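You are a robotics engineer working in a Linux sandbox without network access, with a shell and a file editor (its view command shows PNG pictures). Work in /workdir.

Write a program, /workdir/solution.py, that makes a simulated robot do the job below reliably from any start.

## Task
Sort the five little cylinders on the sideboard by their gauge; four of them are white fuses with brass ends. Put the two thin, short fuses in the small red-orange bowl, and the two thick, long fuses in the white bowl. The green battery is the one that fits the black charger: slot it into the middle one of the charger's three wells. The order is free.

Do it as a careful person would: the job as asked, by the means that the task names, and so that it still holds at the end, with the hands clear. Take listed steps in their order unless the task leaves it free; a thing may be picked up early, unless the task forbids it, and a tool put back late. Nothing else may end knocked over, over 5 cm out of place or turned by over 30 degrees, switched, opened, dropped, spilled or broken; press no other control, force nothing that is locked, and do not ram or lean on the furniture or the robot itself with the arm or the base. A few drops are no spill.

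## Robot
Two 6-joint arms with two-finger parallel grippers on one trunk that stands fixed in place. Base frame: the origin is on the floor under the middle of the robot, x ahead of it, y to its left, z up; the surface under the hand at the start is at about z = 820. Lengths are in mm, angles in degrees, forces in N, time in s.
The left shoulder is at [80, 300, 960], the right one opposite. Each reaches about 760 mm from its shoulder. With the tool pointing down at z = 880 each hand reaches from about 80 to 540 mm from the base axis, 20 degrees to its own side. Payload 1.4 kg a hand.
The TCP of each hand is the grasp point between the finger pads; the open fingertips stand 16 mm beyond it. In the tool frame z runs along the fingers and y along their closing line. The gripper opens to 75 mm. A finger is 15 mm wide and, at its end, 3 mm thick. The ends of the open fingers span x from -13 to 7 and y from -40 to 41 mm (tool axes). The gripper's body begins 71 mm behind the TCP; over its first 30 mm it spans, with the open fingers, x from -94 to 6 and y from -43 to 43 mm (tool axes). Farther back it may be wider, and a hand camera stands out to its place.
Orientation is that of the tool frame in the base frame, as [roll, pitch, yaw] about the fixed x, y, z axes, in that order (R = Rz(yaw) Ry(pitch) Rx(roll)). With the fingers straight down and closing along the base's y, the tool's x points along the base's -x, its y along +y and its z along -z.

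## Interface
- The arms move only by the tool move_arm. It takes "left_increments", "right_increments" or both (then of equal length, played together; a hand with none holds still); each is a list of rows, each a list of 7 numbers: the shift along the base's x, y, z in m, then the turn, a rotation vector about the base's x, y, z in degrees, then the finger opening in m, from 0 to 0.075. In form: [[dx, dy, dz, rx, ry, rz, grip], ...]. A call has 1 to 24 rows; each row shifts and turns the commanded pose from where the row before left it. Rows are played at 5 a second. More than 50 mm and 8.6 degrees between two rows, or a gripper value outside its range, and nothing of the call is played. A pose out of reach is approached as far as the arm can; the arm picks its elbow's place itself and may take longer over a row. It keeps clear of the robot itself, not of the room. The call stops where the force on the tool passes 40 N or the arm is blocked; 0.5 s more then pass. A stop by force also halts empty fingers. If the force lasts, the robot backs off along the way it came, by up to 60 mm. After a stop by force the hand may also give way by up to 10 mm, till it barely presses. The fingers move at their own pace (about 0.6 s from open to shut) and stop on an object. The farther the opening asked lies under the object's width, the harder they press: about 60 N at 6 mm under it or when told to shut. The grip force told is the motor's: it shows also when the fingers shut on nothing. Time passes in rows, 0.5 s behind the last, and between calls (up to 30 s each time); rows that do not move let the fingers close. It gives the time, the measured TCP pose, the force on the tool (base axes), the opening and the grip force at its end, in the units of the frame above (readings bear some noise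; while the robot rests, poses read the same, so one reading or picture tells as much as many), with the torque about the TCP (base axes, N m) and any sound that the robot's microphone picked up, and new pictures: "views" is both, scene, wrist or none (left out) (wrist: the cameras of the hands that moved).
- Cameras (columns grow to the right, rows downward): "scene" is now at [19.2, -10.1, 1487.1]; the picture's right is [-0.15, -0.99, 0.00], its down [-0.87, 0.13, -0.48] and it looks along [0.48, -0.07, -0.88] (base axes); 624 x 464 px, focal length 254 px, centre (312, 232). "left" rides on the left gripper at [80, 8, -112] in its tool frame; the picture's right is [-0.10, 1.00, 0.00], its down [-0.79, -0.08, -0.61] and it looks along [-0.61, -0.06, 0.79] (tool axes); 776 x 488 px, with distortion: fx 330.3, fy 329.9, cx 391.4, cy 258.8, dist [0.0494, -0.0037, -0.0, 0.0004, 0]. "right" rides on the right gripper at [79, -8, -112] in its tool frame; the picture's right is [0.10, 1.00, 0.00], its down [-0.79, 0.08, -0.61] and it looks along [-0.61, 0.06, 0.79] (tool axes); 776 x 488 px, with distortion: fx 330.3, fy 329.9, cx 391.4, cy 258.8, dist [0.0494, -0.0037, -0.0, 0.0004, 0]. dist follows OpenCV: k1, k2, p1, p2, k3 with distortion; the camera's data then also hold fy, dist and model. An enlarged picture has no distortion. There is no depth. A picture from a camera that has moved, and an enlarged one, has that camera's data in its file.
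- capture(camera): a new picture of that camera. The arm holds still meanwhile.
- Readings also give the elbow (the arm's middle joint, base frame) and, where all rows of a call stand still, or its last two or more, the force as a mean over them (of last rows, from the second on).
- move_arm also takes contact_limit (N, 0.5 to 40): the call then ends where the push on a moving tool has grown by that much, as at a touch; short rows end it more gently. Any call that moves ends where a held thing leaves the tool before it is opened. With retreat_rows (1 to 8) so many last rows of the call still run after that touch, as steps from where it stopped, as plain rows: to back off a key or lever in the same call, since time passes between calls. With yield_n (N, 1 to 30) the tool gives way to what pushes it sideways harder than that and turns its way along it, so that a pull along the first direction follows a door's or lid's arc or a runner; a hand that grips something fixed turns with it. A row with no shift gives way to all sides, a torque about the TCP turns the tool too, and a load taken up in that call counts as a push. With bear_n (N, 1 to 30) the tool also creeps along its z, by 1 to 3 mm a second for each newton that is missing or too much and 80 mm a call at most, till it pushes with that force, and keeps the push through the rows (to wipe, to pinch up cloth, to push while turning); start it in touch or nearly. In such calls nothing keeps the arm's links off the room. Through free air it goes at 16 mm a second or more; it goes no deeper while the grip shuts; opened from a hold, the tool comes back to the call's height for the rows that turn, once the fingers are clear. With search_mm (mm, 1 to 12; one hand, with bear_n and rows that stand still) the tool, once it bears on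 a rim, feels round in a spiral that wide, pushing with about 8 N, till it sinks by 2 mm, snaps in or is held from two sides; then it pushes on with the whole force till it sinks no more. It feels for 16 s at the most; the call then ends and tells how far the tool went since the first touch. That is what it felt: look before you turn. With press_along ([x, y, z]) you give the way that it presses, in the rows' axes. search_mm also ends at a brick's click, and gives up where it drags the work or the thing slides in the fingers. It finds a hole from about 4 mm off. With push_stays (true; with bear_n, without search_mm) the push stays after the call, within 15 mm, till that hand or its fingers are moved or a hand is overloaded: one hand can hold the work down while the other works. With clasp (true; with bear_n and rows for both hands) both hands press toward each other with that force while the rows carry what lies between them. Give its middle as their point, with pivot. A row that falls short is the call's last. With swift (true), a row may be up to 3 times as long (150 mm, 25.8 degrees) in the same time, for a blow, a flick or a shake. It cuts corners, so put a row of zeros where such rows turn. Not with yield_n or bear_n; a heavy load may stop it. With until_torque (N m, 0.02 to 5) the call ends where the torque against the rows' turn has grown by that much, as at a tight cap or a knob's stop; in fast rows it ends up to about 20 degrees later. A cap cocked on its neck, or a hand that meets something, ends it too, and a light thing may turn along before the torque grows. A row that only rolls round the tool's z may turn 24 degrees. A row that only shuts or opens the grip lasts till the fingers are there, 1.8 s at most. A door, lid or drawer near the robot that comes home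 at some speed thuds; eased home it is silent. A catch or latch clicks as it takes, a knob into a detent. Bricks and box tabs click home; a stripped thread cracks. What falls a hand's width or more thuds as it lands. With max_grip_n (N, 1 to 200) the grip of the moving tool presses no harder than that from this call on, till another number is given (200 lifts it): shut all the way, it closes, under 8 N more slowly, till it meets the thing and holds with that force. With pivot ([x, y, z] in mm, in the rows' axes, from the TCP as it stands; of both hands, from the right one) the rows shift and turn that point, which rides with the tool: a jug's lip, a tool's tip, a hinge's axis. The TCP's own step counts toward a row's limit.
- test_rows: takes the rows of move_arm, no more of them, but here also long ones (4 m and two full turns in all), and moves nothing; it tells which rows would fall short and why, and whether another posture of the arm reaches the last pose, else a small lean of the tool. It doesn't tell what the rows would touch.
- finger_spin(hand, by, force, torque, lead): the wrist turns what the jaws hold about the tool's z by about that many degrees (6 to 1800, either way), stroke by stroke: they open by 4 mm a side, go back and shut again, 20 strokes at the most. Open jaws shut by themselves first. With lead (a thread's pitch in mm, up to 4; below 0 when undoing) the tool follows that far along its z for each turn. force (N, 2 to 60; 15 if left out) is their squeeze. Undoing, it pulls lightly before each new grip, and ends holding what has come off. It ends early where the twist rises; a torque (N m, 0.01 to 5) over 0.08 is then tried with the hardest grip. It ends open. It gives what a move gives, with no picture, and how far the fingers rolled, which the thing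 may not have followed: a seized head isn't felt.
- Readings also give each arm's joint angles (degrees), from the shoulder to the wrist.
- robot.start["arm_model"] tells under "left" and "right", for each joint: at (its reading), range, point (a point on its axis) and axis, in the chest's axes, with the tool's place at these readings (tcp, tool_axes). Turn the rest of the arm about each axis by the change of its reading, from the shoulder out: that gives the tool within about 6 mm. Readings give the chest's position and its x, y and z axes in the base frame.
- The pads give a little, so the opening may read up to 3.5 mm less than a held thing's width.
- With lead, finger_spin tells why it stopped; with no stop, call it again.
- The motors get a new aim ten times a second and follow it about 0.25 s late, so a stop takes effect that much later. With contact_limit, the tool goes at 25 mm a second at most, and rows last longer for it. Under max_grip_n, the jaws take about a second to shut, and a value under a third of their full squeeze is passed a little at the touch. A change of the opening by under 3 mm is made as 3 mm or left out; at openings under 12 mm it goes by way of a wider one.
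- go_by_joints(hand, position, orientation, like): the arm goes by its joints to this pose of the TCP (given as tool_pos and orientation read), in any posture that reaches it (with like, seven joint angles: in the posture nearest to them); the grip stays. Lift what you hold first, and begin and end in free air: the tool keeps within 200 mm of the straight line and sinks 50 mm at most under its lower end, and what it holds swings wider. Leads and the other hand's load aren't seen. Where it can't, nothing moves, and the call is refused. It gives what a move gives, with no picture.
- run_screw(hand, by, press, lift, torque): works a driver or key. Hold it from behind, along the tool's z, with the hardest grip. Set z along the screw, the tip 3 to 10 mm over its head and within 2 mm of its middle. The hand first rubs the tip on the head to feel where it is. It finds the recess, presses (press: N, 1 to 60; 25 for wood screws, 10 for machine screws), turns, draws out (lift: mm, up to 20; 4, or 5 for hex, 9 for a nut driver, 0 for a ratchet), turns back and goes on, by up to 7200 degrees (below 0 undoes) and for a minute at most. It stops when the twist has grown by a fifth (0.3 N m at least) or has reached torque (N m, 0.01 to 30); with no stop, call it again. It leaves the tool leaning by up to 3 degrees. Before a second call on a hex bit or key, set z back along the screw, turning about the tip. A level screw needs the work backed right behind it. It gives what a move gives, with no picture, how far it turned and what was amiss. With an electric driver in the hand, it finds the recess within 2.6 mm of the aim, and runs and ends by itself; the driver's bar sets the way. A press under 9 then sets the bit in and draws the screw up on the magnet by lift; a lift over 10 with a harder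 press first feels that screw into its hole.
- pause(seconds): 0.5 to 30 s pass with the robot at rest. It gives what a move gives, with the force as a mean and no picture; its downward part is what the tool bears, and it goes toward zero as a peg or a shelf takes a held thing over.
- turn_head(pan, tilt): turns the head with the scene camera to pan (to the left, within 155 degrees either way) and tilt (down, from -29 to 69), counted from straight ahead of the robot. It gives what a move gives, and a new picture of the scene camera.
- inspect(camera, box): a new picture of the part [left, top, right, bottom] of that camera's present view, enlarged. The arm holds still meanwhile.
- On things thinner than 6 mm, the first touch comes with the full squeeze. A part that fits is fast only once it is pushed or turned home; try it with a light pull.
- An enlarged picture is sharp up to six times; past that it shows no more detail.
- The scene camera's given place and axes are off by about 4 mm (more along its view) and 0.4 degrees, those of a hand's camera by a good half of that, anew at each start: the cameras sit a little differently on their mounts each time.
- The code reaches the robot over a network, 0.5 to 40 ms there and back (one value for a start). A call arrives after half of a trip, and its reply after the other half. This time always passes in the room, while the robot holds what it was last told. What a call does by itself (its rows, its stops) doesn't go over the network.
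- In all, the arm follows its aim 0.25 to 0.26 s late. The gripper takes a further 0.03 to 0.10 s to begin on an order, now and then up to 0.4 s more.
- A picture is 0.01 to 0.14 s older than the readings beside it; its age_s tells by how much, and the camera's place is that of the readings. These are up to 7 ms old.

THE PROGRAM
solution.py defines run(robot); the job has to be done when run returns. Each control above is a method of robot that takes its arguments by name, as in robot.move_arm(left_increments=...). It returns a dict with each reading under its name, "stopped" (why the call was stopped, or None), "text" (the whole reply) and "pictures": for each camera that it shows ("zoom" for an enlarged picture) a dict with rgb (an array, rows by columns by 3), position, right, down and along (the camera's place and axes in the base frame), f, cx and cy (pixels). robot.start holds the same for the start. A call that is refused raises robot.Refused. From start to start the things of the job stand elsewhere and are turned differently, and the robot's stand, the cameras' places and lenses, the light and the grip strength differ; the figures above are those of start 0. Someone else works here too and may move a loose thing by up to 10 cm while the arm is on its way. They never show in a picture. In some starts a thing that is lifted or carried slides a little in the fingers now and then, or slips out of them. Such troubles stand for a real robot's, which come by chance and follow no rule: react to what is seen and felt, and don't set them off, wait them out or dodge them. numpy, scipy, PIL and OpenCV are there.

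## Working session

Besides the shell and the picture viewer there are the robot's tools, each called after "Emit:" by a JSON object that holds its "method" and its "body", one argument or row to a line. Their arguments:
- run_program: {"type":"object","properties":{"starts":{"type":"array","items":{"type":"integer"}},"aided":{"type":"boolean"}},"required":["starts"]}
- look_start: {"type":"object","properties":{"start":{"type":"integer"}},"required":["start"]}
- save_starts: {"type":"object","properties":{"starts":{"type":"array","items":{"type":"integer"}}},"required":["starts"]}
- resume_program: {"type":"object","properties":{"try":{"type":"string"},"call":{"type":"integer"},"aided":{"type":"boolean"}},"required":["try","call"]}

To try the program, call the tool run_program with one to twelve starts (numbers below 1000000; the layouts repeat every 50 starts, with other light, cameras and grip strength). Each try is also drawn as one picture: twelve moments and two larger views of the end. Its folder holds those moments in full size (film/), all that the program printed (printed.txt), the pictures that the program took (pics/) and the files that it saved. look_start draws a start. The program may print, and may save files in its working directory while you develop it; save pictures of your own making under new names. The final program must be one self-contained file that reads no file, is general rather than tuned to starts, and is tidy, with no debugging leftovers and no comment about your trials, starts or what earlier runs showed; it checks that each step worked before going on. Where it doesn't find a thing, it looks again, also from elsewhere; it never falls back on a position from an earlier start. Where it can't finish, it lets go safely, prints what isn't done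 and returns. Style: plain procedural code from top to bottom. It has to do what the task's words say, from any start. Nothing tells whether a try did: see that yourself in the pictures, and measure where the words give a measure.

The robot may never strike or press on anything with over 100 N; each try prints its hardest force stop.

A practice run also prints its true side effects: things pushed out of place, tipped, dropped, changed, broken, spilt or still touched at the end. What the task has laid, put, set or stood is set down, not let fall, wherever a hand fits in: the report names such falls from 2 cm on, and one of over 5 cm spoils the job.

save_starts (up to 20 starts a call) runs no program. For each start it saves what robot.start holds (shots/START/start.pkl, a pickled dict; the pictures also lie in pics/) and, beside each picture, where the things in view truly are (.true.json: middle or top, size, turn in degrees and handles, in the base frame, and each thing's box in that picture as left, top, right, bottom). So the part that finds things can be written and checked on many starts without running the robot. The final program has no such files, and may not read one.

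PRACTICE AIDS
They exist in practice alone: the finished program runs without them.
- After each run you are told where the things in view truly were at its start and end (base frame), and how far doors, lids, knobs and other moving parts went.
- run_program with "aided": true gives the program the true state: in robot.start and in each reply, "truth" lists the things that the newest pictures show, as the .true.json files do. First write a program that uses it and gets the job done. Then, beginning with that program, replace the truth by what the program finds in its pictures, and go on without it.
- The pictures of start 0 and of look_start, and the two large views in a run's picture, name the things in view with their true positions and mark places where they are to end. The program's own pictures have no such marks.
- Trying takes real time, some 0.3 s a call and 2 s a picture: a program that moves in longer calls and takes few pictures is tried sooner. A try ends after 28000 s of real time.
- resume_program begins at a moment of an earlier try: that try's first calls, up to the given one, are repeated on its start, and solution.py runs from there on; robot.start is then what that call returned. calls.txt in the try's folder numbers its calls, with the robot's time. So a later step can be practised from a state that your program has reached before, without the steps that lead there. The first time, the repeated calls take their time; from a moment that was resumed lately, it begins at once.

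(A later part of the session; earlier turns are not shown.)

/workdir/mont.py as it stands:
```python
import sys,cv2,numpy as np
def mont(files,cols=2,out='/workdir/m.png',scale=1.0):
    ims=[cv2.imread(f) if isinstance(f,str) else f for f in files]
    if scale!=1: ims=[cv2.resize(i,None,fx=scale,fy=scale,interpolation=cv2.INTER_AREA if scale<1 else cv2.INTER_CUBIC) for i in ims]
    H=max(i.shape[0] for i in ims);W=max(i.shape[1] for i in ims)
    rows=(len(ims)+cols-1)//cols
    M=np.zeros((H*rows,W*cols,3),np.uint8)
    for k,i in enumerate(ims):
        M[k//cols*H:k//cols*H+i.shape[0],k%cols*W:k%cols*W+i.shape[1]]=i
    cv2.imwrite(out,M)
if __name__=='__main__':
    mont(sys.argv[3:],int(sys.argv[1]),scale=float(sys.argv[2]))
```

Emit:
{"method": "run_program", "body": {
  "starts": [73,65,66,51,53,59],
  "aided": true
}}

```text
start 73: the program ran to its end; ended at 449 s after 236 calls; force stops 0; side effects: none; picture: runs/016_start73/film.png
truly, at the start (base frame, mm): 30 A cartridge fuse middle [612.0, -94.0, 827.0], turned -24.0 degrees; salsa bowl middle [563.0, -274.0, 842.0], turned 87.0 degrees; 30 A cartridge fuse middle [435.0, 149.0, 827.0], turned -14.0 degrees; 60 A cartridge fuse middle [542.0, -34.0, 830.0], turned 45.0 degrees; soup bowl middle [488.0, 273.0, 852.0], turned 14.0 degrees; 60 A cartridge fuse middle [563.0, 82.0, 830.0], turned 158.0 degrees; rechargeable battery middle [414.0, -157.0, 845.0], turned -158.0 degrees; charger well 2 top [650.0, 20.0, 832.0], turned -90.0 degrees; key card middle [490.0, 530.0, 821.0], turned 102.0 degrees; mosquito vaporiser middle [680.0, 240.0, 835.0], turned -90.0 degrees; sideboard top drawer middle [537.0, 417.0, 652.0], slid to 0.0 (shut 0.0, open 312.0); games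 drawer middle [546.0, -90.0, 713.0], slid to 0.0 (shut 0.0, open 312.0); router middle [730.0, -280.0, 905.0], turned -90.0 degrees; router switch middle [727.0, -330.0, 869.0], slid to 14.0 (shut 0.0, open 14.0); charger switch middle [612.0, 0.0, 863.0], slid to 0.0 (shut 0.0, open 14.0); safe door middle [520.0, -640.0, 942.0], turned to 0.0 degrees (shut 0.0, open 100.0)
truly, at the end (base frame, mm): 30 A cartridge fuse middle [560.0, -268.0, 834.0], turned 93.0 degrees; salsa bowl middle [563.0, -274.0, 842.0], turned 87.0 degrees; 30 A cartridge fuse middle [560.0, -284.0, 834.0], turned -90.0 degrees; 60 A cartridge fuse middle [486.0, 269.0, 839.0], turned 91.0 degrees; soup bowl middle [487.0, 274.0, 852.0], turned 15.0 degrees; 60 A cartridge fuse middle [482.0, 289.0, 843.0], turned -85.0 degrees; rechargeable battery middle [650.0, 22.0, 857.0], turned -132.0 degrees; charger well 2 top [650.0, 20.0, 832.0], turned -90.0 degrees; safe key 1 middle [509.0, -576.0, 970.0], slid to -0.0 (shut 0.0, open 2.0); key card middle [490.0, 530.0, 821.0], turned 102.0 degrees; safe key 4 middle [509.0, -576.0, 938.0], slid to -0.0 (shut 0.0, open 2.0); safe key 7 middle [509.0, -576.0, 906.0], slid to -0.0 (shut 0.0, open 2.0); safe key 2 middle [509.0, -610.0, 970.0], slid to -0.0 (shut 0.0, open 2.0); safe key C middle [509.0, -576.0, 874.0], slid to -0.0 (shut 0.0, open 2.0); safe key 5 middle [509.0, -610.0, 938.0], slid to -0.0 (shut 0.0, open 2.0); safe key 8 middle [509.0, -610.0, 906.0], slid to -0.0 (shut 0.0, open 2.0)
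truly, parts that move: sideboard top drawer slides from 0 (shut) to 312 (open) mm: 0 at the start, 0 to 0 on the way, 0 at the end; games drawer slides from 0 (shut) to 312 (open) mm: 0 at the start, 0 to 0 on the way, 0 at the end; router switch slides from 0 (shut) to 14 (open) mm: 14 at the start, 14 to 14 on the way, 14 at the end; charger switch slides from 0 (shut) to 14 (open) mm: 0 at the start, 0 to 0 on the way, 0 at the end; safe door turns from 0 (shut) to 100 (open) degrees: 0 at the start, 0 to 0 on the way, 0 at the end; bedding drawer slides from 0 (shut) to 312 (open) mm: 0 at the start, 0 to 0 on the way, 0 at the end; vaporiser switch slides from 0 (shut) to 8 (open) mm: -0 at the start, -0 to -0 on the way, -0 at the end; safe key 1 slides from 0 (shut) to 2 (open) mm: -0 at the start, -0 to -0 on the way, -0 at the end
Setback: the thin fuse is not where it was.
Done: the fuses are in their bowls and the battery is in the middle well.

start 65: the program ran to its end; ended at 513 s after 269 calls; force stops 0; side effects: none; picture: runs/016_start65/film.png
truly, at the start (base frame, mm): 30 A cartridge fuse middle [598.0, -262.0, 827.0], turned 177.0 degrees; salsa bowl middle [578.0, -386.0, 842.0], turned 33.0 degrees; 30 A cartridge fuse middle [552.0, -161.0, 827.0], turned -8.0 degrees; 60 A cartridge fuse middle [668.0, -187.0, 830.0], turned -90.0 degrees; soup bowl middle [563.0, 159.0, 852.0], turned 153.0 degrees; 60 A cartridge fuse middle [522.0, -70.0, 830.0], turned -152.0 degrees; rechargeable battery middle [467.0, -272.0, 845.0], turned -179.0 degrees; charger well 2 top [700.0, -80.0, 832.0], turned -90.0 degrees; key card middle [540.0, 430.0, 821.0], turned 102.0 degrees; games drawer middle [596.0, -190.0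, 713.0], slid to 0.0 (shut 0.0, open 312.0); sideboard top drawer middle [587.0, 317.0, 652.0], slid to 0.0 (shut 0.0, open 312.0); vaporiser switch middle [674.0, 140.0, 832.0], slid to -0.0 (shut 0.0, open 8.0); charger switch middle [662.0, -100.0, 863.0], slid to 0.0 (shut 0.0, open 14.0); dynamo torch middle [747.0, 381.0, 840.0], turned -100.0 degrees; mosquito vaporiser middle [730.0, 140.0, 835.0], turned -90.0 degrees; battery charger middle [690.0, -80.0, 838.0], turned -90.0 degrees
truly, at the end (base frame, mm): 30 A cartridge fuse middle [576.0, -400.0, 834.0], turned 82.0 degrees; salsa bowl middle [578.0, -386.0, 842.0], turned 33.0 degrees; 30 A cartridge fuse middle [581.0, -373.0, 834.0], turned 78.0 degrees; 60 A cartridge fuse middle [557.0, 143.0, 844.0], turned -109.0 degrees; soup bowl middle [560.0, 160.0, 852.0], turned 154.0 degrees; 60 A cartridge fuse middle [561.0, 162.0, 839.0], turned -109.0 degrees; rechargeable battery middle [699.0, -82.0, 857.0], turned -118.0 degrees; charger well 2 top [700.0, -80.0, 832.0], turned -90.0 degrees; key card middle [540.0, 430.0, 821.0], turned 102.0 degrees; safe key 1 middle [559.0, -676.0, 970.0], slid to -0.0 (shut 0.0, open 2.0); safe key 4 middle [559.0, -676.0, 938.0], slid to -0.0 (shut 0.0, open 2.0); safe key 7 middle [559.0, -676.0, 906.0], slid to -0.0 (shut 0.0, open 2.0)
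truly, parts that move: games drawer slides from 0 (shut) to 312 (open) mm: 0 at the start, 0 to 0 on the way, 0 at the end; sideboard top drawer slides from 0 (shut) to 312 (open) mm: 0 at the start, 0 to 0 on the way, 0 at the end; vaporiser switch slides from 0 (shut) to 8 (open) mm: -0 at the start, -0 to -0 on the way, -0 at the end; charger switch slides from 0 (shut) to 14 (open) mm: 0 at the start, 0 to 0 on the way, -0 at the end; safe key 2 slides from 0 (shut) to 2 (open) mm: -0 at the start, -0 to -0 on the way, -0 at the end; safe key 4 slides from 0 (shut) to 2 (open) mm: -0 at the start, -0 to -0 on the way, -0 at the end; safe key 7 slides from 0 (shut) to 2 (open) mm: -0 at the start, -0 to -0 on the way, -0 at the end; safe key 1 slides from 0 (shut) to 2 (open) mm: -0 at the start, -0 to -0 on the way, -0 at the end
Setback: the thin fuse is not where it was.
Done: the fuses are in their bowls and the battery is in the middle well.

start 66: the program ran to its end; ended at 478 s after 256 calls; force stops 0; side effects: none; picture: runs/016_start66/film.png
truly, at the start (base frame, mm): 30 A cartridge fuse middle [593.0, -242.0, 827.0], turned 62.0 degrees; salsa bowl middle [474.0, -258.0, 842.0], turned -89.0 degrees; 30 A cartridge fuse middle [525.0, -26.0, 827.0], turned 35.0 degrees; 60 A cartridge fuse middle [620.0, -132.0, 830.0], turned 54.0 degrees; soup bowl middle [500.0, 226.0, 852.0], turned -117.0 degrees; 60 A cartridge fuse middle [519.0, 106.0, 830.0], turned 86.0 degrees; rechargeable battery middle [471.0, -163.0, 845.0], turned -92.0 degrees; charger well 2 top [650.0, -30.0, 832.0], turned -90.0 degrees; key card middle [490.0, 480.0, 821.0], turned 102.0 degrees; games drawer middle [546.0, -140.0, 713.0], slid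 to 0.0 (shut 0.0, open 312.0); sideboard top drawer middle [537.0, 367.0, 652.0], slid to 0.0 (shut 0.0, open 312.0); mosquito vaporiser middle [680.0, 190.0, 835.0], turned -90.0 degrees; router middle [730.0, -330.0, 905.0], turned -90.0 degrees; charger switch middle [612.0, -50.0, 863.0], slid to 0.0 (shut 0.0, open 14.0); battery charger middle [640.0, -30.0, 838.0], turned -90.0 degrees; mosquito vaporiser cord middle [793.0, 200.0, 884.0]
truly, at the end (base frame, mm): 30 A cartridge fuse middle [475.0, -270.0, 834.0], turned 94.0 degrees; salsa bowl middle [474.0, -258.0, 842.0], turned -89.0 degrees; 30 A cartridge fuse middle [473.0, -246.0, 834.0], turned -82.0 degrees; 60 A cartridge fuse middle [500.0, 241.0, 843.0], turned 85.0 degrees; soup bowl middle [500.0, 226.0, 852.0], turned -117.0 degrees; 60 A cartridge fuse middle [499.0, 221.0, 840.0], turned 84.0 degrees; rechargeable battery middle [650.0, -28.0, 857.0], turned -72.0 degrees; charger well 2 top [650.0, -30.0, 832.0], turned -90.0 degrees; key card middle [490.0, 480.0, 821.0], turned 102.0 degrees; safe key 1 middle [509.0, -626.0, 970.0], slid to -0.0 (shut 0.0, open 2.0); safe key 4 middle [509.0, -626.0, 938.0], slid to -0.0 (shut 0.0, open 2.0); safe key 7 middle [509.0, -626.0, 906.0], slid to -0.0 (shut 0.0, open 2.0); safe key C middle [509.0, -626.0, 874.0], slid to -0.0 (shut 0.0, open 2.0); safe key 2 middle [509.0, -660.0, 970.0], slid to -0.0 (shut 0.0, open 2.0); safe key 5 middle [509.0, -660.0, 938.0], slid to -0.0 (shut 0.0, open 2.0); safe key 8 middle [509.0, -660.0, 906.0], slid to -0.0 (shut 0.0, open 2.0)
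truly, parts that move: games drawer slides from 0 (shut) to 312 (open) mm: 0 at the start, 0 to 0 on the way, 0 at the end; sideboard top drawer slides from 0 (shut) to 312 (open) mm: 0 at the start, 0 to 0 on the way, 0 at the end; charger switch slides from 0 (shut) to 14 (open) mm: 0 at the start, 0 to 0 on the way, -0 at the end; safe door turns from 0 (shut) to 100 (open) degrees: 0 at the start, 0 to 0 on the way, 0 at the end; bedding drawer slides from 0 (shut) to 312 (open) mm: 0 at the start, 0 to 0 on the way, 0 at the end; torch switch slides from 0 (shut) to 14 (open) mm: 0 at the start, 0 to 0 on the way, 0 at the end; vaporiser switch slides from 0 (shut) to 8 (open) mm: -0 at the start, -0 to -0 on the way, -0 at the end; safe key 1 slides from 0 (shut) to 2 (open) mm: -0 at the start, -0 to -0 on the way, -0 at the end
Setback: the thin fuse is not where it was.
Done: the fuses are in their bowls and the battery is in the middle well.

start 51: the program ran to its end; ended at 510 s after 295 calls; force stops 0; side effects: none; picture: runs/016_start51/film.png
truly, at the start (base frame, mm): 30 A cartridge fuse middle [520.0, -57.0, 827.0], turned 31.0 degrees; salsa bowl middle [547.0, -332.0, 842.0], turned -30.0 degrees; 30 A cartridge fuse middle [469.0, 91.0, 827.0], turned -157.0 degrees; 60 A cartridge fuse middle [632.0, -139.0, 830.0], turned -175.0 degrees; soup bowl middle [549.0, 256.0, 852.0], turned 24.0 degrees; 60 A cartridge fuse middle [608.0, 118.0, 830.0], turned 157.0 degrees; rechargeable battery middle [580.0, -66.0, 845.0], turned 171.0 degrees; charger well 2 top [700.0, -30.0, 832.0], turned -90.0 degrees; key card middle [540.0, 480.0, 821.0], turned 102.0 degrees; vaporiser switch middle [674.0, 190.0, 832.0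], slid to -0.0 (shut 0.0, open 8.0); games drawer middle [596.0, -140.0, 713.0], slid to 0.0 (shut 0.0, open 312.0); sideboard top drawer middle [587.0, 367.0, 652.0], slid to 0.0 (shut 0.0, open 312.0); mosquito vaporiser middle [730.0, 190.0, 835.0], turned -90.0 degrees; charger switch middle [662.0, -50.0, 863.0], slid to 0.0 (shut 0.0, open 14.0); router middle [780.0, -330.0, 905.0], turned -90.0 degrees; dynamo torch middle [747.0, 431.0, 840.0], turned -100.0 degrees
truly, at the end (base frame, mm): 30 A cartridge fuse middle [550.0, -332.0, 834.0], turned 85.0 degrees; salsa bowl middle [547.0, -332.0, 842.0], turned -30.0 degrees; 30 A cartridge fuse middle [546.0, -345.0, 834.0], turned 86.0 degrees; 60 A cartridge fuse middle [547.0, 239.0, 843.0], turned -97.0 degrees; soup bowl middle [549.0, 256.0, 852.0], turned 24.0 degrees; 60 A cartridge fuse middle [550.0, 260.0, 840.0], turned -94.0 degrees; rechargeable battery middle [701.0, -32.0, 857.0], turned 171.0 degrees; charger well 2 top [700.0, -30.0, 832.0], turned -90.0 degrees; key card middle [540.0, 480.0, 821.0], turned 102.0 degrees; safe key 1 middle [559.0, -626.0, 970.0], slid to -0.0 (shut 0.0, open 2.0); safe key 4 middle [559.0, -626.0, 938.0], slid to -0.0 (shut 0.0, open 2.0); safe key 7 middle [559.0, -626.0, 906.0], slid to -0.0 (shut 0.0, open 2.0); safe key C middle [559.0, -626.0, 874.0], slid to -0.0 (shut 0.0, open 2.0); safe key 2 middle [559.0, -660.0, 970.0], slid to -0.0 (shut 0.0, open 2.0); safe key 5 middle [559.0, -660.0, 938.0], slid to -0.0 (shut 0.0, open 2.0); safe key 8 middle [559.0, -660.0, 906.0], slid to -0.0 (shut 0.0, open 2.0)
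truly, parts that move: vaporiser switch slides from 0 (shut) to 8 (open) mm: -0 at the start, -0 to -0 on the way, -0 at the end; games drawer slides from 0 (shut) to 312 (open) mm: 0 at the start, 0 to 0 on the way, 0 at the end; sideboard top drawer slides from 0 (shut) to 312 (open) mm: 0 at the start, 0 to 0 on the way, 0 at the end; charger switch slides from 0 (shut) to 14 (open) mm: 0 at the start, 0 to 0 on the way, 0 at the end; safe door turns from 0 (shut) to 100 (open) degrees: 0 at the start, 0 to 0 on the way, 0 at the end; bedding drawer slides from 0 (shut) to 312 (open) mm: 0 at the start, 0 to 0 on the way, 0 at the end; safe key 1 slides from 0 (shut) to 2 (open) mm: -0 at the start, -0 to -0 on the way, -0 at the end; safe key 4 slides from 0 (shut) to 2 (open) mm: -0 at the start, -0 to -0 on the way, -0 at the end
Setback: the thick fuse is not in the fingers.
Done: the fuses are in their bowls and the battery is in the middle well.

start 53: the program ran to its end; ended at 599 s after 333 calls; force stops 0; side effects: none; picture: runs/016_start53/film.png
truly, at the start (base frame, mm): 30 A cartridge fuse middle [631.0, -281.0, 827.0], turned 90.0 degrees; salsa bowl middle [604.0, -436.0, 842.0], turned -159.0 degrees; 30 A cartridge fuse middle [600.0, -74.0, 827.0], turned -134.0 degrees; 60 A cartridge fuse middle [546.0, -198.0, 830.0], turned 4.0 degrees; soup bowl middle [561.0, 277.0, 852.0], turned -160.0 degrees; 60 A cartridge fuse middle [606.0, 90.0, 830.0], turned -107.0 degrees; rechargeable battery middle [583.0, -200.0, 845.0], turned -60.0 degrees; charger well 2 top [700.0, -80.0, 832.0], turned -90.0 degrees; key card middle [540.0, 430.0, 821.0], turned 102.0 degrees; games drawer middle [596.0, -190.0, 713.0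], slid to 0.0 (shut 0.0, open 312.0); sideboard top drawer middle [587.0, 317.0, 652.0], slid to 0.0 (shut 0.0, open 312.0); vaporiser switch middle [674.0, 140.0, 832.0], slid to -0.0 (shut 0.0, open 8.0); charger switch middle [662.0, -100.0, 863.0], slid to 0.0 (shut 0.0, open 14.0); dynamo torch middle [747.0, 381.0, 840.0], turned -100.0 degrees; mosquito vaporiser middle [730.0, 140.0, 835.0], turned -90.0 degrees; battery charger middle [690.0, -80.0, 838.0], turned -90.0 degrees
truly, at the end (base frame, mm): 30 A cartridge fuse middle [598.0, -443.0, 834.0], turned 69.0 degrees; salsa bowl middle [604.0, -436.0, 842.0], turned -159.0 degrees; 30 A cartridge fuse middle [610.0, -424.0, 834.0], turned -122.0 degrees; 60 A cartridge fuse middle [560.0, 295.0, 845.0], turned -92.0 degrees; soup bowl middle [561.0, 277.0, 852.0], turned -160.0 degrees; 60 A cartridge fuse middle [562.0, 276.0, 839.0], turned -91.0 degrees; rechargeable battery middle [698.0, -80.0, 857.0], turned -38.0 degrees; charger well 2 top [700.0, -80.0, 832.0], turned -90.0 degrees; key card middle [540.0, 430.0, 821.0], turned 102.0 degrees; safe key 1 middle [559.0, -676.0, 970.0], slid to -0.0 (shut 0.0, open 2.0); safe key 4 middle [559.0, -676.0, 938.0], slid to -0.0 (shut 0.0, open 2.0); safe key 7 middle [559.0, -676.0, 906.0], slid to -0.0 (shut 0.0, open 2.0); safe key C middle [559.0, -676.0, 874.0], slid to -0.0 (shut 0.0, open 2.0); safe key 2 middle [559.0, -710.0, 970.0], slid to -0.0 (shut 0.0, open 2.0)
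truly, parts that move: games drawer slides from 0 (shut) to 312 (open) mm: 0 at the start, 0 to 0 on the way, 0 at the end; sideboard top drawer slides from 0 (shut) to 312 (open) mm: 0 at the start, 0 to 0 on the way, 0 at the end; vaporiser switch slides from 0 (shut) to 8 (open) mm: -0 at the start, -0 to -0 on the way, -0 at the end; charger switch slides from 0 (shut) to 14 (open) mm: 0 at the start, 0 to 0 on the way, 0 at the end; safe key 1 slides from 0 (shut) to 2 (open) mm: -0 at the start, -0 to -0 on the way, -0 at the end; safe key 2 slides from 0 (shut) to 2 (open) mm: -0 at the start, -0 to -0 on the way, -0 at the end; safe key 4 slides from 0 (shut) to 2 (open) mm: -0 at the start, -0 to -0 on the way, -0 at the end; torch crank turns from 0 (shut) to 360 (open) degrees: -0 at the start, -0 to -0 on the way, -0 at the end
Setback: the battery has slid too far in the fingers.
Done: the fuses are in their bowls and the battery is in the middle well.

start 59: the program ran to its end; ended at 585 s after 320 calls; force stops 1, the hardest at 40 N; side effects: none; picture: runs/016_start59/film.png
truly, at the start (base frame, mm): 30 A cartridge fuse middle [466.0, -288.0, 827.0], turned -139.0 degrees; salsa bowl middle [553.0, -323.0, 842.0], turned -177.0 degrees; 30 A cartridge fuse middle [411.0, -43.0, 827.0], turned -164.0 degrees; 60 A cartridge fuse middle [551.0, -235.0, 830.0], turned -93.0 degrees; soup bowl middle [473.0, 226.0, 852.0], turned 43.0 degrees; 60 A cartridge fuse middle [441.0, 57.0, 830.0], turned -32.0 degrees; rechargeable battery middle [491.0, -100.0, 845.0], turned 144.0 degrees; charger well 2 top [650.0, -30.0, 832.0], turned -90.0 degrees; safe key C middle [509.0, -626.0, 874.0], slid to -0.0 (shut 0.0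, open 2.0); safe key 7 middle [509.0, -626.0, 906.0], slid to -0.0 (shut 0.0, open 2.0); safe key 4 middle [509.0, -626.0, 938.0], slid to -0.0 (shut 0.0, open 2.0); safe key 0 middle [509.0, -660.0, 874.0], slid to -0.0 (shut 0.0, open 2.0); safe key 8 middle [509.0, -660.0, 906.0], slid to -0.0 (shut 0.0, open 2.0); safe key # middle [509.0, -694.0, 874.0], slid to -0.0 (shut 0.0, open 2.0); safe key 9 middle [509.0, -694.0, 906.0], slid to -0.0 (shut 0.0, open 2.0); safe door middle [520.0, -690.0, 942.0], turned to 0.0 degrees (shut 0.0, open 100.0)
truly, at the end (base frame, mm): 30 A cartridge fuse middle [555.0, -311.0, 834.0], turned -90.0 degrees; salsa bowl middle [553.0, -323.0, 842.0], turned -177.0 degrees; 30 A cartridge fuse middle [550.0, -327.0, 834.0], turned 88.0 degrees; 60 A cartridge fuse middle [468.0, 211.0, 843.0], turned -103.0 degrees; soup bowl middle [473.0, 226.0, 852.0], turned 43.0 degrees; 60 A cartridge fuse middle [473.0, 231.0, 840.0], turned 77.0 degrees; rechargeable battery middle [649.0, -29.0, 857.0], turned 157.0 degrees; charger well 2 top [650.0, -30.0, 832.0], turned -90.0 degrees; key card middle [490.0, 480.0, 821.0], turned 102.0 degrees; safe key 1 middle [509.0, -626.0, 970.0], slid to -0.0 (shut 0.0, open 2.0); safe key 4 middle [509.0, -626.0, 938.0], slid to -0.0 (shut 0.0, open 2.0); safe key 7 middle [509.0, -626.0, 906.0], slid to -0.0 (shut 0.0, open 2.0); safe key C middle [509.0, -626.0, 874.0], slid to -0.0 (shut 0.0, open 2.0); safe key 2 middle [509.0, -660.0, 970.0], slid to -0.0 (shut 0.0, open 2.0); safe key 5 middle [509.0, -660.0, 938.0], slid to -0.0 (shut 0.0, open 2.0); safe key 8 middle [509.0, -660.0, 906.0], slid to -0.0 (shut 0.0, open 2.0)
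truly, parts that move: safe key C slides from 0 (shut) to 2 (open) mm: -0 at the start, -0 to -0 on the way, -0 at the end; safe key 7 slides from 0 (shut) to 2 (open) mm: -0 at the start, -0 to -0 on the way, -0 at the end; safe key 4 slides from 0 (shut) to 2 (open) mm: -0 at the start, -0 to -0 on the way, -0 at the end; safe key 0 slides from 0 (shut) to 2 (open) mm: -0 at the start, -0 to -0 on the way, -0 at the end; safe key 8 slides from 0 (shut) to 2 (open) mm: -0 at the start, -0 to -0 on the way, -0 at the end; safe key # slides from 0 (shut) to 2 (open) mm: -0 at the start, -0 to -0 on the way, -0 at the end; safe key 9 slides from 0 (shut) to 2 (open) mm: -0 at the start, -0 to -0 on the way, -0 at the end; safe door turns from 0 (shut) to 100 (open) degrees: 0 at the start, 0 to 0 on the way, 0 at the end
Setback: the thick fuse is slipping toward the fingertips.
Done: the fuses are in their bowls and the battery is in the middle well.
```

```bash
cd /workdir && for s in 51 53 59; do echo "=== $s"; grep -n -B14 -A8 -E "TROUBLE|STOP" runs/016_start$s/out.txt | cut -c1-260 | head -70; done
```

```text
=== 51
85-171  survey (<battery [707.4 -32.6 857.0] [0.00 0.00 1.00] 1.90> <thick [641.5 -140.7 830.2] [0.08 -1.00 0.00] 1.00> <thick [617.6 116.5 830.2] [-0.39 -0.92 0.00] 0.96> <red [554.8 -332.6 820.0] [0.00 -0.00 1.00] 0.95> <white [556.5 253.4 820.0] [-0.00 0.00
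86-171  choose {hand=left thing=<thick [617.6 116.5 830.2] [-0.39 -0.92 0.00] 0.96> p=[613.5 115.6 842.8] opening=32.50 cost=9.71 pitch=20.00 held=<thick [2.2 -0.00 13.1] [0.94 0.00 -0.34] > put_cost=0.00 relay=None}
87-174  find_again <thick [616.5 115.8 829.7] [-0.40 -0.92 0.00] 0.94> d [-1.1 -0.74 -0.54]
88-176  sink (38) [-2.6 0.76 40.2] [0.15 -0.08 0.24] lead [4.4 -0.15 -2.8] F [-9.3 3.4 -0.80]
89-177  find_again <thick [616.6 116.0 828.9] [-0.40 -0.92 0.00] 0.94> d [0.18 0.20 -0.77]
90-177  centre_over [-2.5 0.66 40.4] [0.15 -0.08 0.30]
91-178  sink (22) [2.6 -0.87 26.1] [0.07 -0.35 0.00] lead [1.9 0.95 -7.0] F [-0.40 0.70 0.70]
92-181  centre_over [0.65 -0.83 15.4] [-0.11 -0.59 0.01]
93-182  sink (8) [0.91 -0.41 14.6] [-0.05 -0.42 0.07] lead [3.9 0.57 -2.9] F [2.4 -1.00 1.2]
94-183  sink (0) [1.8 -0.24 5.1] [0.04 -0.44 -0.23] lead [2.1 0.79 -8.0] F [-10.1 4.1 0.60]
95-184  sink (0) [1.5 0.29 1.9] [0.02 -0.53 -0.16] lead [0.65 0.50 -9.9] F [8.6 -3.6 5.0]
96-185  sink (0) [1.7 0.57 1.7] [0.00 -0.23 0.13] lead [-1.0 -0.08 -11.6] F [9.5 -4.6 4.0]
97-186  sink (0) [1.1 -0.11 1.2] [-0.15 -0.39 0.07] lead [-2.2 0.03 -12.8] F [-3.0 1.7 3.0]
98-187  sink (0) [1.1 -0.01 1.3] [-0.15 -0.39 0.17] lead [-3.3 0.05 -14.2] F [-2.2 1.00 2.1]
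99:189   STOP stopped in row 6 (left hand): the held thing left the tool; the commanded pose is now the measured one ()
100:189 !! TROUBLE in play the thick fuse is not in the fingers
101-195  survey (<battery [707.4 -32.6 857.0] [0.00 0.00 1.00] 1.89> <thick [641.7 -140.9 830.2] [0.09 -1.00 0.00] 1.00> <thick [606.1 119.8 830.2] [-0.42 -0.91 0.00] 0.96> <red [554.7 -332.5 820.0] [0.00 -0.00 1.00] 0.95> <white [556.5 253.4 820.0] [-0.00 0.0
102-195  choose {hand=left thing=<thick [606.1 119.8 830.2] [-0.42 -0.91 0.00] 0.96> p=[603.6 122.0 842.3] opening=32.50 cost=7.98 pitch=10.00 held=<thick [1.2 -0.00 12.5] [0.98 0.00 -0.17] > put_cost=0.00 relay=None}
103-198  find_again <thick [606.2 118.9 829.8] [-0.42 -0.91 -0.00] 0.93> d [0.04 -0.87 -0.37]
104-200  sink (38) [-0.96 -0.05 39.4] [-0.15 -0.18 -0.15] lead [-0.98 -1.8 -6.5] F [-0.60 0.00 1.8]
105-201  find_again <thick [605.8 119.3 829.1] [-0.42 -0.91 -0.00] 0.92> d [-0.40 0.42 -0.78]
106-201  centre_over [-0.63 -0.73 39.4] [-0.15 -0.18 -0.05]
107-202  sink (22) [0.75 -1.5 23.5] [0.02 0.17 -0.03] lead [-1.6 -0.43 -8.0] F [2.0 -0.50 1.6]
108-203  centre_over [-1.2 -0.52 17.6] [0.28 0.70 -0.04]
=== 53
15- 48  centre_over [-0.13 -0.29 38.1] [-0.09 0.24 -0.10]
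16- 49  sink (22) [3.8 0.90 27.6] [0.09 -0.55 -0.03] lead [1.7 -1.4 -6.0] F [0.10 -0.10 2.4]
17- 50  centre_over [-1.1 -0.30 21.5] [0.02 0.25 -0.04]
18- 51  sink (8) [1.4 -0.46 13.8] [0.06 -0.25 -0.03] lead [1.4 -0.63 -5.8] F [0.20 1.1 4.7]
19- 52  sink (0) [-0.10 0.33 -0.25] [0.06 -0.25 0.07] lead [1.5 -0.97 -5.5] F [3.2 0.50 0.30]
20- 54  pick <battery [13.4 -0.00 11.9] [-0.87 0.00 -0.50] > 12.40
21- 57 >find_in_hand <battery [13.4 -0.00 11.9] [-0.87 0.00 -0.50] >
22- 57  find_in_hand <battery [12.7 1.2 15.1] [-0.69 -0.00 -0.72] 0.84>
23- 61  sink (34 24) [-43.6 -15.3 26.7] [0.02 0.19 0.23] lead [4.6 -1.0 -3.4] F [-3.3 0.40 0.10]
24- 63  centre_over [-41.0 -13.8 28.0] [-0.01 -0.24 0.09]
25- 67  sight_battery <battery [643.8 -88.0 913.2] [0.25 0.10 0.96] 0.97> foot [-58.1 -21.3 33.1] <battery [18.0 0.95 3.3] [-0.86 0.00 -0.51] 0.97> <battery [12.7 1.2 15.1] [-0.69 -0.00 -0.72] 0.84>
26- 69  sink (21 11) [1.9 0.40 14.4] [0.03 -0.78 -0.01] lead [4.2 -0.63 -6.9] F [6.4 1.7 2.2]
27- 70  centre_over [0.11 0.39 10.0] [0.11 0.15 0.03]
28- 74  sight_battery <battery [696.6 -67.7 892.9] [0.03 0.01 1.00] 0.87> foot [0.05 1.2 11.9] <battery [16.0 1.7 3.3] [-0.87 0.01 -0.49] 0.87> <battery [12.7 1.2 15.1] [-0.69 -0.00 -0.72] 0.84>
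29: 74 !! TROUBLE in bring_to_charger the battery has slid too far in the fingers
30- 76 >set_down <battery [591.9 -184.7 839.4] [-0.28 -0.06 0.96] 0.84> [0.85 0.18 -0.50]
31- 78  centre_over [-0.40 1.7 80.7] [-0.06 1.4 0.09]
32- 79  sink (30) [0.44 -0.35 42.8] [0.27 -1.4 -0.04] lead [-0.04 -1.3 -2.0] F [1.1 -0.80 3.8]
33- 80  sink (8) [0.46 -0.30 7.2] [0.06 -0.09 -0.02] lead [-0.52 -1.0 -1.1] F [-1.00 0.80 1.8]
34- 81  sink (0) [0.67 -0.09 0.33] [0.06 -0.09 -0.02] lead [-1.2 -0.94 -1.4] F [0.30 0.20 2.3]
35- 88  survey (<white [558.9 285.5 820.0] [-0.00 -0.00 1.00] 0.99> <thin [628.3 -268.5 827.0] [1.00 0.01 -0.00] 0.95> <charger [695.5 -68.9 856.0] [1.00 0.01 -0.00] 0.93> <thick [605.1 99.8 830.2] [-0.96 0.29 0.00] 0.92> <red [600.0 -420.9 820.0] [-0.00 -0.00
36- 91  examine <battery [579.6 -185.4 845.0] [0.00 -0.00 1.00] 0.89>
37- 91  choose {hand=left thing=<thick [605.1 99.8 830.2] [-0.96 0.29 0.00] 0.92> p=[601.5 100.9 838.3] opening=42.50 cost=0.80 pitch=30.00 held=<thick [0.75 -0.00 8.9] [0.87 -0.00 -0.50] > put_cost=0.00 relay=None}
=== 59
107-182  find_again <red [556.5 -323.6 818.7] [0.00 -0.00 1.00] 0.88> d [0.72 -3.0 -0.40]
108-182  tubes_in (<thin [0.00 1.5 14.0] [-0.98 0.21 0.00] 0.75>)
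109-186  survey (<battery [646.4 -27.7 857.0] [0.00 0.00 1.00] 1.87> <red [552.3 -319.5 820.0] [-0.00 -0.00 1.00] 0.93> <thick [552.3 -232.7 830.2] [-1.00 0.06 0.00] 0.88> <charger [648.4 -28.7 856.0] [1.00 0.00 -0.00] 0.86> <white [472.0 225.0 820.0] [-0.00 -
110-186  choose {hand=right thing=<thick [552.3 -232.7 830.2] [-1.00 0.06 0.00] 0.88> p=[546.2 -231.6 838.7] opening=42.50 cost=7.21 pitch=50.00 held=<thick [2.5 -0.00 10.2] [0.64 0.00 -0.77] > put_cost=5.01 relay=None}
111-188  find_again <thick [553.2 -233.0 829.6] [-1.00 0.06 0.00] 0.70> d [0.88 -0.36 -0.57]
112-190  sink (38) [1.8 -0.71 40.7] [-0.12 0.17 -0.13] lead [-1.8 -0.25 -4.5] F [0.20 0.90 1.7]
113-191  find_again <thick [553.9 -234.4 829.4] [-1.00 0.06 0.00] 0.58> d [0.74 -1.4 -0.23]
114-192  centre_over [0.22 -0.14 38.8] [-0.16 0.27 0.22]
115-193  sink (22) [0.26 0.36 24.1] [-0.13 0.16 0.20] lead [-2.3 -0.47 -4.6] F [0.30 0.50 2.0]
116-193  centre_over [0.26 0.36 24.1] [-0.13 0.16 0.20]
117-194  sink (8) [-0.27 0.79 8.1] [0.24 -0.26 0.15] lead [-1.9 -1.3 -4.8] F [0.40 0.90 2.4]
118-195  sink (0) [0.35 0.30 4.7] [0.28 -0.47 0.04] lead [-2.2 -1.5 -9.7] F [-3.9 -0.10 6.4]
119-196  sink (0) [0.17 0.57 3.9] [0.15 -0.46 -0.02] lead [-2.2 -2.1 -13.7] F [-7.3 -1.1 6.4]
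120-197  sink (0) [0.25 0.20 3.6] [0.08 -0.34 0.22] lead [-2.3 -2.2 -17.5] F [-11.4 -0.60 7.0]
121:198   STOP stopped in row 1 (right hand): the force on the tool passed its limit at 40 N (the readings are from after the stop); the commanded pose is now the measured one ()
122:199 !! TROUBLE in pick the thick fuse is slipping toward the fingertips
123-199 >set_down <thick [553.4 -231.3 832.2] [-1.00 0.06 0.00] > [0.77 -0.09 -0.63]
124-200  centre_over [-0.60 -0.81 85.3] [-0.18 0.61 -0.03]
125-201  sink (30) [4.5 0.79 42.1] [0.34 -1.6 -0.04] lead [-3.4 0.16 -14.0] F [1.7 1.4 2.3]
126-202  sink (8) [-0.04 0.04 8.6] [0.00 -0.01 0.00] lead [-3.3 0.14 -14.7] F [-3.5 -0.90 3.5]
127-203  sink (0) [0.70 0.30 0.09] [0.00 -0.01 0.00] lead [-4.0 -0.16 -14.8] F [0.10 0.70 2.8]
128-209  survey (<battery [646.2 -27.7 857.0] [0.00 0.00 1.00] 1.86> <red [552.4 -319.5 820.0] [0.00 -0.00 1.00] 0.93> <charger [648.2 -28.7 856.0] [1.00 0.00 0.00] 0.86> <thick [553.9 -227.7 830.2] [1.00 -0.06 -0.00] 0.85> <white [471.9 225.0 820.0] [-0.00 -0
129-209  choose {hand=right thing=<thick [553.9 -227.7 830.2] [1.00 -0.06 -0.00] 0.85> p=[552.9 -227.6 837.9] opening=42.50 cost=9.55 pitch=10.00 held=<thick [0.37 0.00 7.8] [0.98 -0.00 -0.17] > relay=([460.0 0.00 820.0] 23.13)}
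130-211  find_again <thick [559.6 -225.9 829.8] [1.00 -0.03 -0.00] 0.66> d [5.7 1.8 -0.44]
```

```bash
cd /workdir && cat src/d_plan.py && cat dv.py | head -60 && cat wd.py
```

```text
# ---------------------------------------------------------------- planning

def box_distance(excess):
    return np.linalg.norm(np.maximum(excess, 0), axis=-1) + np.minimum(excess.max(-1), 0)


def distance(P, t):
    """How far the points P are from a thing, below zero within it."""
    d = P - t['c']
    if t['kind'] in TUBES:
        radius, half = TUBES[t['kind']]
        along = d @ t['a']
        across = np.linalg.norm(d - along[..., None] * t['a'], axis=-1)
        return box_distance(np.stack([across - radius, np.abs(along) - half], -1)) + t.get('gives_way', 0)
    if t['kind'] in BOWLS:
        radius, height = BOWLS[t['kind']]
        r, z = np.hypot(d[..., 0], d[..., 1]), d[..., 2]
        inside = np.array([[0, 4], [0.45 * radius, 4], [KNEE[0] * radius - 2.5, KNEE[1] * height + 1.5],
                           [radius - 3, height]])
        hollow = np.min([(z - z0) * dr - (r - r0) * dz
                         for (r0, z0), (dr, dz) in zip(inside, unit(np.diff(inside, axis=0)))], 0)
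        over = np.hypot(z - height, np.maximum(np.abs(r - radius + 1.5) - 1.5, 0))
        return np.where(z > height, over, np.maximum(hollow, r - radius))
    d = d @ charger_axes(t)
    body, switch = (box_distance(np.maximum(low - d, d - high)) for low, high in (CHARGER_BOX, SWITCH_BOX))
    return np.minimum(body, switch - 3)


def gripper_points(opening):
    corners = np.vstack([FINGER, FINGER[:1]])
    profile = np.vstack([np.linspace(a, b, int(np.linalg.norm(b - a) / 7) + 1, endpoint=False)
                         for a, b in zip(corners, corners[1:])])
    bracket = np.vstack([np.linspace([8, y, -90], [76, y, -120], 8) for y in (-20, 0, 20)])
    boxes = [np.column_stack(grid(*np.linspace(low, high, n).T)) for (low, high), n in ((PALM, 3), (CAMERA_BOX, 2))]
    return np.vstack([finger_points(opening, -1, profile), finger_points(opening, 1, profile), bracket] + boxes)


def surface_points(t):
    radius, half = TUBES[t['kind']]
    across = unit(np.cross(t['a'], np.eye(3)[np.argmin(np.abs(t['a']))]))
    ring = spin(np.outer(np.arange(0, 360, 36), t['a'])) @ across * radius
    return (t['c'] + np.linspace(-half, half, 9)[:, None, None] * t['a'] + ring).reshape(-1, 3)


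def clearance(P, things, limit=25.0):
    """For each cloud of points, its distance from the things."""
    least = np.full(P.shape[:-2], limit)
    for t in things if P.size else ():
        if distance(P.reshape(-1, 3)[::7], t).min() < limit + 40:
            least = np.minimum(least, distance(P, t).min(-1))
    return least


def gripper_clearance(p, R, opening, things):
    """For many poses, the room between the gripper and the things; the fingertips may touch the table."""
    points = gripper_points(opening)
    P = p[:, None] + points @ R.transpose(0, 2, 1)
    room = clearance(P, things)
    room = np.minimum(room, P[:, points[:, 2] < -25, 2].min(1) - TABLE - 3)
    return np.where(P[..., 2].min(1) < TABLE + 0.5, -1, room)


def joints_for(arm, p, R):
    """What the joints have to read for a true pose."""
    return inverse(arm['hand'], p - arm['error'][6:9], R) - arm['error'][:6]


def slack(arm, p, R):
    """How many degrees the joints have to spare in a true pose, below zero out of reach."""
    q = joints_for(arm, p, R)
    spare = np.minimum(q - JOINT_LOW, JOINT_HIGH - q)
    elbow = q[..., 2] + min(arm['error'][2], 0) - JOINT_LOW[2]
    return np.minimum(spare.min(-1), 0.4 * elbow)


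def tool_poses(held_c, held_a, c, a, closing):
    """The tool poses that put a cylinder, given in the tool's axes, at c along a, with the jaws along closing."""
    def axes(first, second):
        first, second = np.broadcast_arrays(first, second)
        third = unit(np.cross(first, second))
        return np.stack([first, np.cross(third, first), third], -1)

    R = axes(a, closing) @ np.swapaxes(axes(held_a, np.eye(3)[1]), -1, -2)
    return c - (R @ held_c[..., None])[..., 0], R


def level_closing(a, lean):
    """The jaws' line for a lying cylinder whose direction a is the tool's x, leaning about it."""
    lean = np.radians(lean)[..., None]
    return np.cross(a, UP) * np.cos(lean) + UP * np.sin(lean)


def in_tool(t, p, R):
    return dict(t, c=(t['c'] - p) @ R, a=t['a'] @ R)


def in_base(t, p, R):
    return dict(t, c=p + R @ t['c'], a=R @ t['a'])


def standing(t):
    return abs(t['a'][2]) > 0.7


def ranked(arm, p, R, opening, things, cost, least_room):
    """The poses that the arm reaches with room to spare, the best first: (index, cost)."""
    spare = slack(arm, p, R)
    index = np.flatnonzero(spare > 3)
    room = gripper_clearance(p[index], R[index], opening, things)
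    cost = cost[index] + 0.12 * np.maximum(9 - room, 0) ** 2 + 0.1 * np.maximum(10 - spare[index], 0) ** 2
    return [(index[i], cost[i]) for i in np.argsort(cost) if room[i] > least_room]


def upright_grips(arm, t):
    """Poses that take the standing battery by its upper end: places, axes, costs, pitches."""
    tilt, swing = grid(range(25, 61, 5), range(-60, 61, 15))
    R = tool_frame(bearing(t['c'] - shoulder(arm['hand'])) + swing, tilt)
    return t['c'] + 16 * UP - R @ [0, 0, 4], R, 0.03 * np.abs(swing), tilt


def lying_grips(t, opening, twist):
    """Poses that take a lying cylinder, with the jaws twisted about the vertical: places, axes, costs, pitches."""
    radius = TUBES[t['kind']][0]
    flip, pitch, lean, offset = grid((-1, 1), range(-30, 56, 5), range(-20, 21, 5), (-16, -8, 0, 8, 16))
    a = flip[:, None] * (about(2, twist) @ t['a'])
    p, R = tool_poses(np.array([0.5, 0, 8.5]), about(1, pitch)[..., 0], t['c'] + np.outer(offset * flip, t['a']),
                      a, level_closing(a, lean))
    tips = np.vstack([finger_points(opening, side, FINGER[1:3]) for side in (-1, 1)])
    raised = np.cross(R[..., 1], a)
    lowest = p[:, 2] + (tips @ R[:, 2].T).min(0)
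    p = p + raised * ((t['c'][2] - radius + 1 - lowest) / raised[:, 2])[:, None]
    grip = -np.einsum('nij,kj,ni->nk', R, tips, raised).min(1) - np.sum((p - t['c']) * raised, 1)
    cost = (0.04 * np.abs(pitch - 10) + 0.08 * np.abs(lean) + 0.15 * np.abs(offset) + 0.2 * abs(twist)
            + np.maximum(5.5 - grip, 0) ** 2)
    by_plus_end = (t['kind'] == 'battery') & (twist == 0) & (pitch == -30) & (flip == -1) & (offset == -16)
    keep = (grip > 2) & ((np.abs(offset) < 1.2 * radius) | by_plus_end)
    return p[keep], R[keep], cost[keep], (pitch - 100 * by_plus_end)[keep]


def grasps(arm, t, things, twists=(0,)):
    """The ways in which an arm can take a cylinder, the best for each pitch, the best first."""
    found = []
    for twist in twists:
        obstacles = [u for u in things if u is not t] + [dict(t, gives_way=3)] * (twist != 0)
        for gap, price in ((17, 0.6), (11, 0), (6, 2), (3.5, 6)):
            opening = 2 * (TUBES[t['kind']][0] + gap) + 0.6 * abs(twist)
            p, R, cost, pitch = upright_grips(arm, t) if standing(t) else lying_grips(t, opening, twist)
            stretched = np.clip((45 - joints_for(arm, p, R)[:, 2]) / 15, 0, 1)  # such an arm moves in jerks
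            cost = cost + price + 0.4 * stretched * (17 - gap)
            for plan in arm['failed']:
                if overlap(plan['thing'], t):
                    cost = cost + 3 + 8 * (np.linalg.norm(spin_of(R @ plan['R'].T), axis=1) < 12)
            for i, total in ranked(arm, p, R, opening, obstacles, cost, 1.5):
                found.append({'hand': arm['hand'], 'thing': t, 'p': p[i], 'R': R[i], 'opening': opening,
                              'cost': total, 'pitch': pitch[i]})
    best = {}
    for grasp in sorted(found, key=lambda g: g['cost']):
        best.setdefault(grasp['pitch'], grasp)
    return [dict(grasp, held=gripped(t, grasp['p'], grasp['R'])) for grasp in best.values()]


def gripped(t, p, R):
    """A cylinder in the tool's axes, once the jaws have centred it."""
    held = in_tool(t, p, R)
    way = 1 if t['kind'] == 'battery' else np.sign(held['a'][0])
    return thing(t['kind'], held['c'] * [1, 0, 1], way * held['a'] * [1, 0, 1])


def release_opening(held):
    return 2 * TUBES[held['kind']][0] + 8


def best_put(arm, held, c, a, closing, things, cost, least_room=1.5):
    p, R = tool_poses(held['c'], held['a'], c, a, closing)
    for i, total in ranked(arm, p, R, release_opening(held), things, cost, least_room):
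        return {'p': p[i], 'R': R[i], 'cost': total, 'thing': in_base(held, p[i], R[i])}
    return None


def put_in_bowl(arm, held, bowl, things):
    """The pose that holds a fuse lowest in a bowl, beside what lies there; the fingers may brush that aside."""
    radius = TUBES[held['kind']][0]
    outward = bearing(bowl['c'] - shoulder(arm['hand']))
    inside = [t for t in things if t['kind'] in TUBES and within(t, bowl)]
    turns = list(range(-105, 106, 15)) + [(bearing(t['a']) - outward + 90) % 180 - 90 for t in inside]
    turn, aside = grid(turns, np.arange(-6, 6.1) * 0.45 * radius if inside else np.array([-1, 0, 1]) * radius)
    a = -heading(outward + turn)
    c = bowl['c'] + np.cross(UP, a) * aside[:, None] + (radius + 4) * UP
    body = surface_points(thing(held['kind'], np.zeros(3), [1, 0, 0])) @ about(2, bearing(a)).transpose(0, 2, 1)
    for _ in range(12):
        c[:, 2] += np.maximum(1 - clearance(c[:, None] + body, [bowl] + inside), 0)
    i, lean, extra = grid(range(len(c)), range(-30, 31, 10), (0, 4, 9))
    i = i.astype(int)
    cost = 0.4 * (c[i, 2] + extra - c[:, 2].min()) + 0.02 * np.abs(turn[i]) + 0.04 * np.abs(lean)
    keep = cost < 10
    i = i[keep]
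    things = [dict(t, gives_way=9) if within(t, bowl) else t for t in things]
    return best_put(arm, held, c[i] + extra[keep, None] * UP, a[i], level_closing(a[i], lean[keep]), things, cost[keep])


def put_in_well(arm, held, charger, things):
    """The pose that holds the battery deep in the middle well."""
    swing, short = grid(range(-40, 41, 5), (1, 3, 5, 7, 9))
    azimuth = bearing(charger['c'] - shoulder(arm['hand'])) + swing
    c = charger['c'] + (25 - WELL_DEPTH + short)[:, None] * UP
    p, R = tool_poses(held['c'], held['a'], c, UP, heading(azimuth + 90))
    lifted = slack(arm, p + (WELL_DEPTH + 8 - short)[:, None] * UP, R)
    cost = 0.04 * np.abs(swing) + 1.2 * short + 0.06 * np.maximum(10 - lifted, 0) ** 2
    keep = lifted > 2
    return best_put(arm, held, c[keep], UP, heading(azimuth[keep] + 90), things, cost[keep])


def put_in_goal(arm, held, things):
    goal = first(things, GOAL[held['kind']])
    if goal is None:
        return None
    if held['kind'] != 'battery':
        return put_in_bowl(arm, held, goal, things)
    return put_in_well(arm, held, goal, things) if holds_upright(held) else None


def holds_upright(held):
    """Whether the battery is held so that the hand can stand it on its minus end."""
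    return held['kind'] == 'battery' and held['a'][0] < -0.3 and held['a'][2] < -0.35 and held['c'] @ held['a'] < -8


def put_on_table(arm, held, spot, yaw, things):
    """The pose that sets a cylinder down on the table: standing if it is held so, else lying along yaw."""
    if holds_upright(held):
        swing, = grid(range(-45, 46, 15))
        closing = heading(bearing(spot - shoulder(arm['hand'])) + swing + 90)
        return best_put(arm, held, spot + 26 * UP, UP, closing, things, 0.03 * np.abs(swing), 4)
    flip, lean, extra = grid((-1, 1), range(-15, 16, 5), (1, 3))
    a = flip[:, None] * heading(yaw)
    c = spot + (TUBES[held['kind']][0] + extra)[:, None] * UP
    closing = level_closing(a * np.sign(held['a'][0]), lean)
    return best_put(arm, held, c, a, closing, things, 0.08 * np.abs(lean) + 0.3 * extra, 4)


def first(things, kind):
    return next((t for t in things if t['kind'] == kind), None)


def within(t, goal):
    reach = BOWLS[goal['kind']][0] - 8 if goal['kind'] in BOWLS else 7
    return np.linalg.norm((t['c'] - goal['c'])[:2]) < reach


def direct_plan(arms, t, things):
    """The best grasp by which one arm takes a cylinder to its goal."""
    best = None
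    goal = first(things, GOAL[t['kind']])
    others = [u for u in things if u is not t]
    for arm in arms:
        if np.linalg.norm((goal['c'] - shoulder(arm['hand']))[:2]) > 730:
            continue
        for grasp in grasps(arm, t, things):
            if best and grasp['cost'] + best['put_cost'] * 0.5 > best['cost']:
                break
            put = put_in_goal(arm, grasp['held'], others)
            if put and (best is None or grasp['cost'] + put['cost'] < best['cost']):
                best = dict(grasp, cost=grasp['cost'] + put['cost'], put_cost=put['cost'], relay=None)
    return best


def relay_plan(arms, t, things, spots, twists):
    """The best grasp by which a cylinder gets to a free spot from where it can be taken to its goal."""
    others = [u for u in things if u is not t]
    goal = first(things, GOAL[t['kind']])
    offers = sorted((g for arm in arms for g in grasps(arm, t, things, twists)), key=lambda g: g['cost'])[:6]
    nearer = min(arms, key=lambda arm: np.linalg.norm(goal['c'] - shoulder(arm['hand'])))
    plans = []
    for spot in spots[:4]:
        outward = bearing(spot - shoulder(nearer['hand']))
        for turn in (0,) if standing(t) else (90, 60, -60) if t['kind'] == 'battery' else (0, 30, -30, 60, -60, 90):
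            options = []
            for grasp in offers:
                arm = next(arm for arm in arms if arm['hand'] == grasp['hand'])
                put = put_on_table(arm, grasp['held'], spot, outward + turn, others)
                if put:
                    options.append((grasp['cost'] + put['cost'], grasp, put['thing']))
            if options:
                cost, grasp, laid = min(options, key=lambda option: option[0])
                onward = direct_plan(arms, laid, others + [laid])
                if onward:
                    plans.append(dict(grasp, cost=cost + onward['cost'] + 4, relay=(spot, outward + turn)))
        if plans:
            break
    return min(plans, key=lambda plan: plan['cost'], default=None)

import os,pickle,time,sys,glob,json
def load(*parts): return ''.join(open(f).read() for f in sorted(glob.glob('/workdir/src/[%s]_*.py'%''.join(parts))))
exec(load('abcdef'))
from mont import mont
np.set_printoptions(precision=1,suppress=True,linewidth=200)
def draw(v,things,k=3,crop=None,pad=1.3,reach=1.5,chan=None,size=400):
    im=v['rgb'][...,::-1].copy()
    if chan:
        m=tint(v,chan);im=cv2.cvtColor(((m-m.min())/np.ptp(m)*255).astype(np.uint8),cv2.COLOR_GRAY2BGR)
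    im[v['clear']==0]=im[v['clear']==0]//2+np.array([60,0,0],np.uint8)
    if crop is not None:
        P=np.vstack([o[1] for o in outline(v['p'],crop)]);q=project(v,P);c=(q.min(0)+q.max(0))/2;h=np.ptp(q,axis=0).max()/2*pad
        k=size/2/h;o=c-h;W=H=size
    else: o=np.zeros(2);H,W=int(im.shape[0]*k),int(im.shape[1]*k)
    im=cv2.warpAffine(im,np.array([[k,0,-k*o[0]],[0,k,-k*o[1]]]),(W,H),flags=cv2.INTER_CUBIC)
    for t in things:
        for n,P,T,N in outline(v['p'],t):
            for q in project(v,P):
                if np.abs(q).max()<3000: cv2.circle(im,tuple(int(x) for x in np.round((q-o)*k)),1,(255,0,255),-1)
        if reach:
          for q in edges(v,t,reach)[1]: cv2.circle(im,tuple(int(x) for x in np.round((q-o)*k)),1,(0,255,0),-1)
    return im
def runlog(d):
    d=glob.glob(f'/workdir/runs/{d}*')[0] if not d.startswith('/') else d
    L=pickle.load(open(d+'/log.pkl','rb'));L['dir']=d;return L
def picture(L,n,cam=None):
    name,k,r=L['calls'][n-1]
    cam=cam or list(r['pictures'])[0]
    nums=sorted({int(os.path.basename(f).split('_')[0]) for f in glob.glob(L['dir']+'/pics/*.png')})
    later=sum(1 for c in L['calls'][n-1:] if c[2]['pictures'])
    f=L['dir']+f'/pics/{nums[-later]:03d}_{cam}.png'
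    return dict(r['pictures'][cam],rgb=cv2.imread(f)[...,::-1].copy())
def errors(L): return {x[0]['hand']:x[0]['error'] for n,tag,x in L['notes'] if tag=='arm'}
def hview(L,n):
    name,k,r=L['calls'][n-1]
    if name=='inspect':
        h=k['camera']
        if h=='scene': return view_of(picture(L,n))
        r=next(c[2] for c in L['calls'][n-1::-1] if h+'_increments' in c[1])
    else: h=list(r['pictures'])[0]
    return hand_view(picture(L,n),r,h,errors(L).get(h,np.zeros(15)))
def note(L,tag,n): return [x for m,t,x in L['notes'] if t==tag and m<=n][-1]
from dv import *
import re
rows=[]
for d in sorted(glob.glob('runs/0*_start*')):
    if not os.path.exists(d+'/log.pkl') or int(d[5:8])<9: continue
    try: L=runlog('/workdir/'+d)
    except Exception: continue
    for h in SIDE:
        seq=None
        for n,(name,k,r) in enumerate(L['calls'],1):
            inc=k.get(h+'_increments')
            if inc is None: continue
            if inc[0][6]==0:
                if seq is None: seq=[];n0=n
                seq.append((r[h+'_gripper_width'],r[h+'_finger_force']))
            elif seq is not None:
                if len(seq)>2: rows.append((d[5:],n0,h,np.array(seq)))
                seq=None
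drop=np.array([(s[0,0]-s[1,0],s[0,0]-s[:,0].min()) for *_,s in rows])
print(len(rows),np.percentile(drop[:,0],[1,10,50,90,97]),np.percentile(drop[:,1],[1,10,50,90,97]))
for (d,n,h,s),x in zip(rows,drop):
    if x[1]>0.35 or (s[0,0]>16 and s[0,0]<18.9) or s[0,0]<12.1: print(d,n,h,'F',s[1,1],s[:14,0],s[:,0].min())
```

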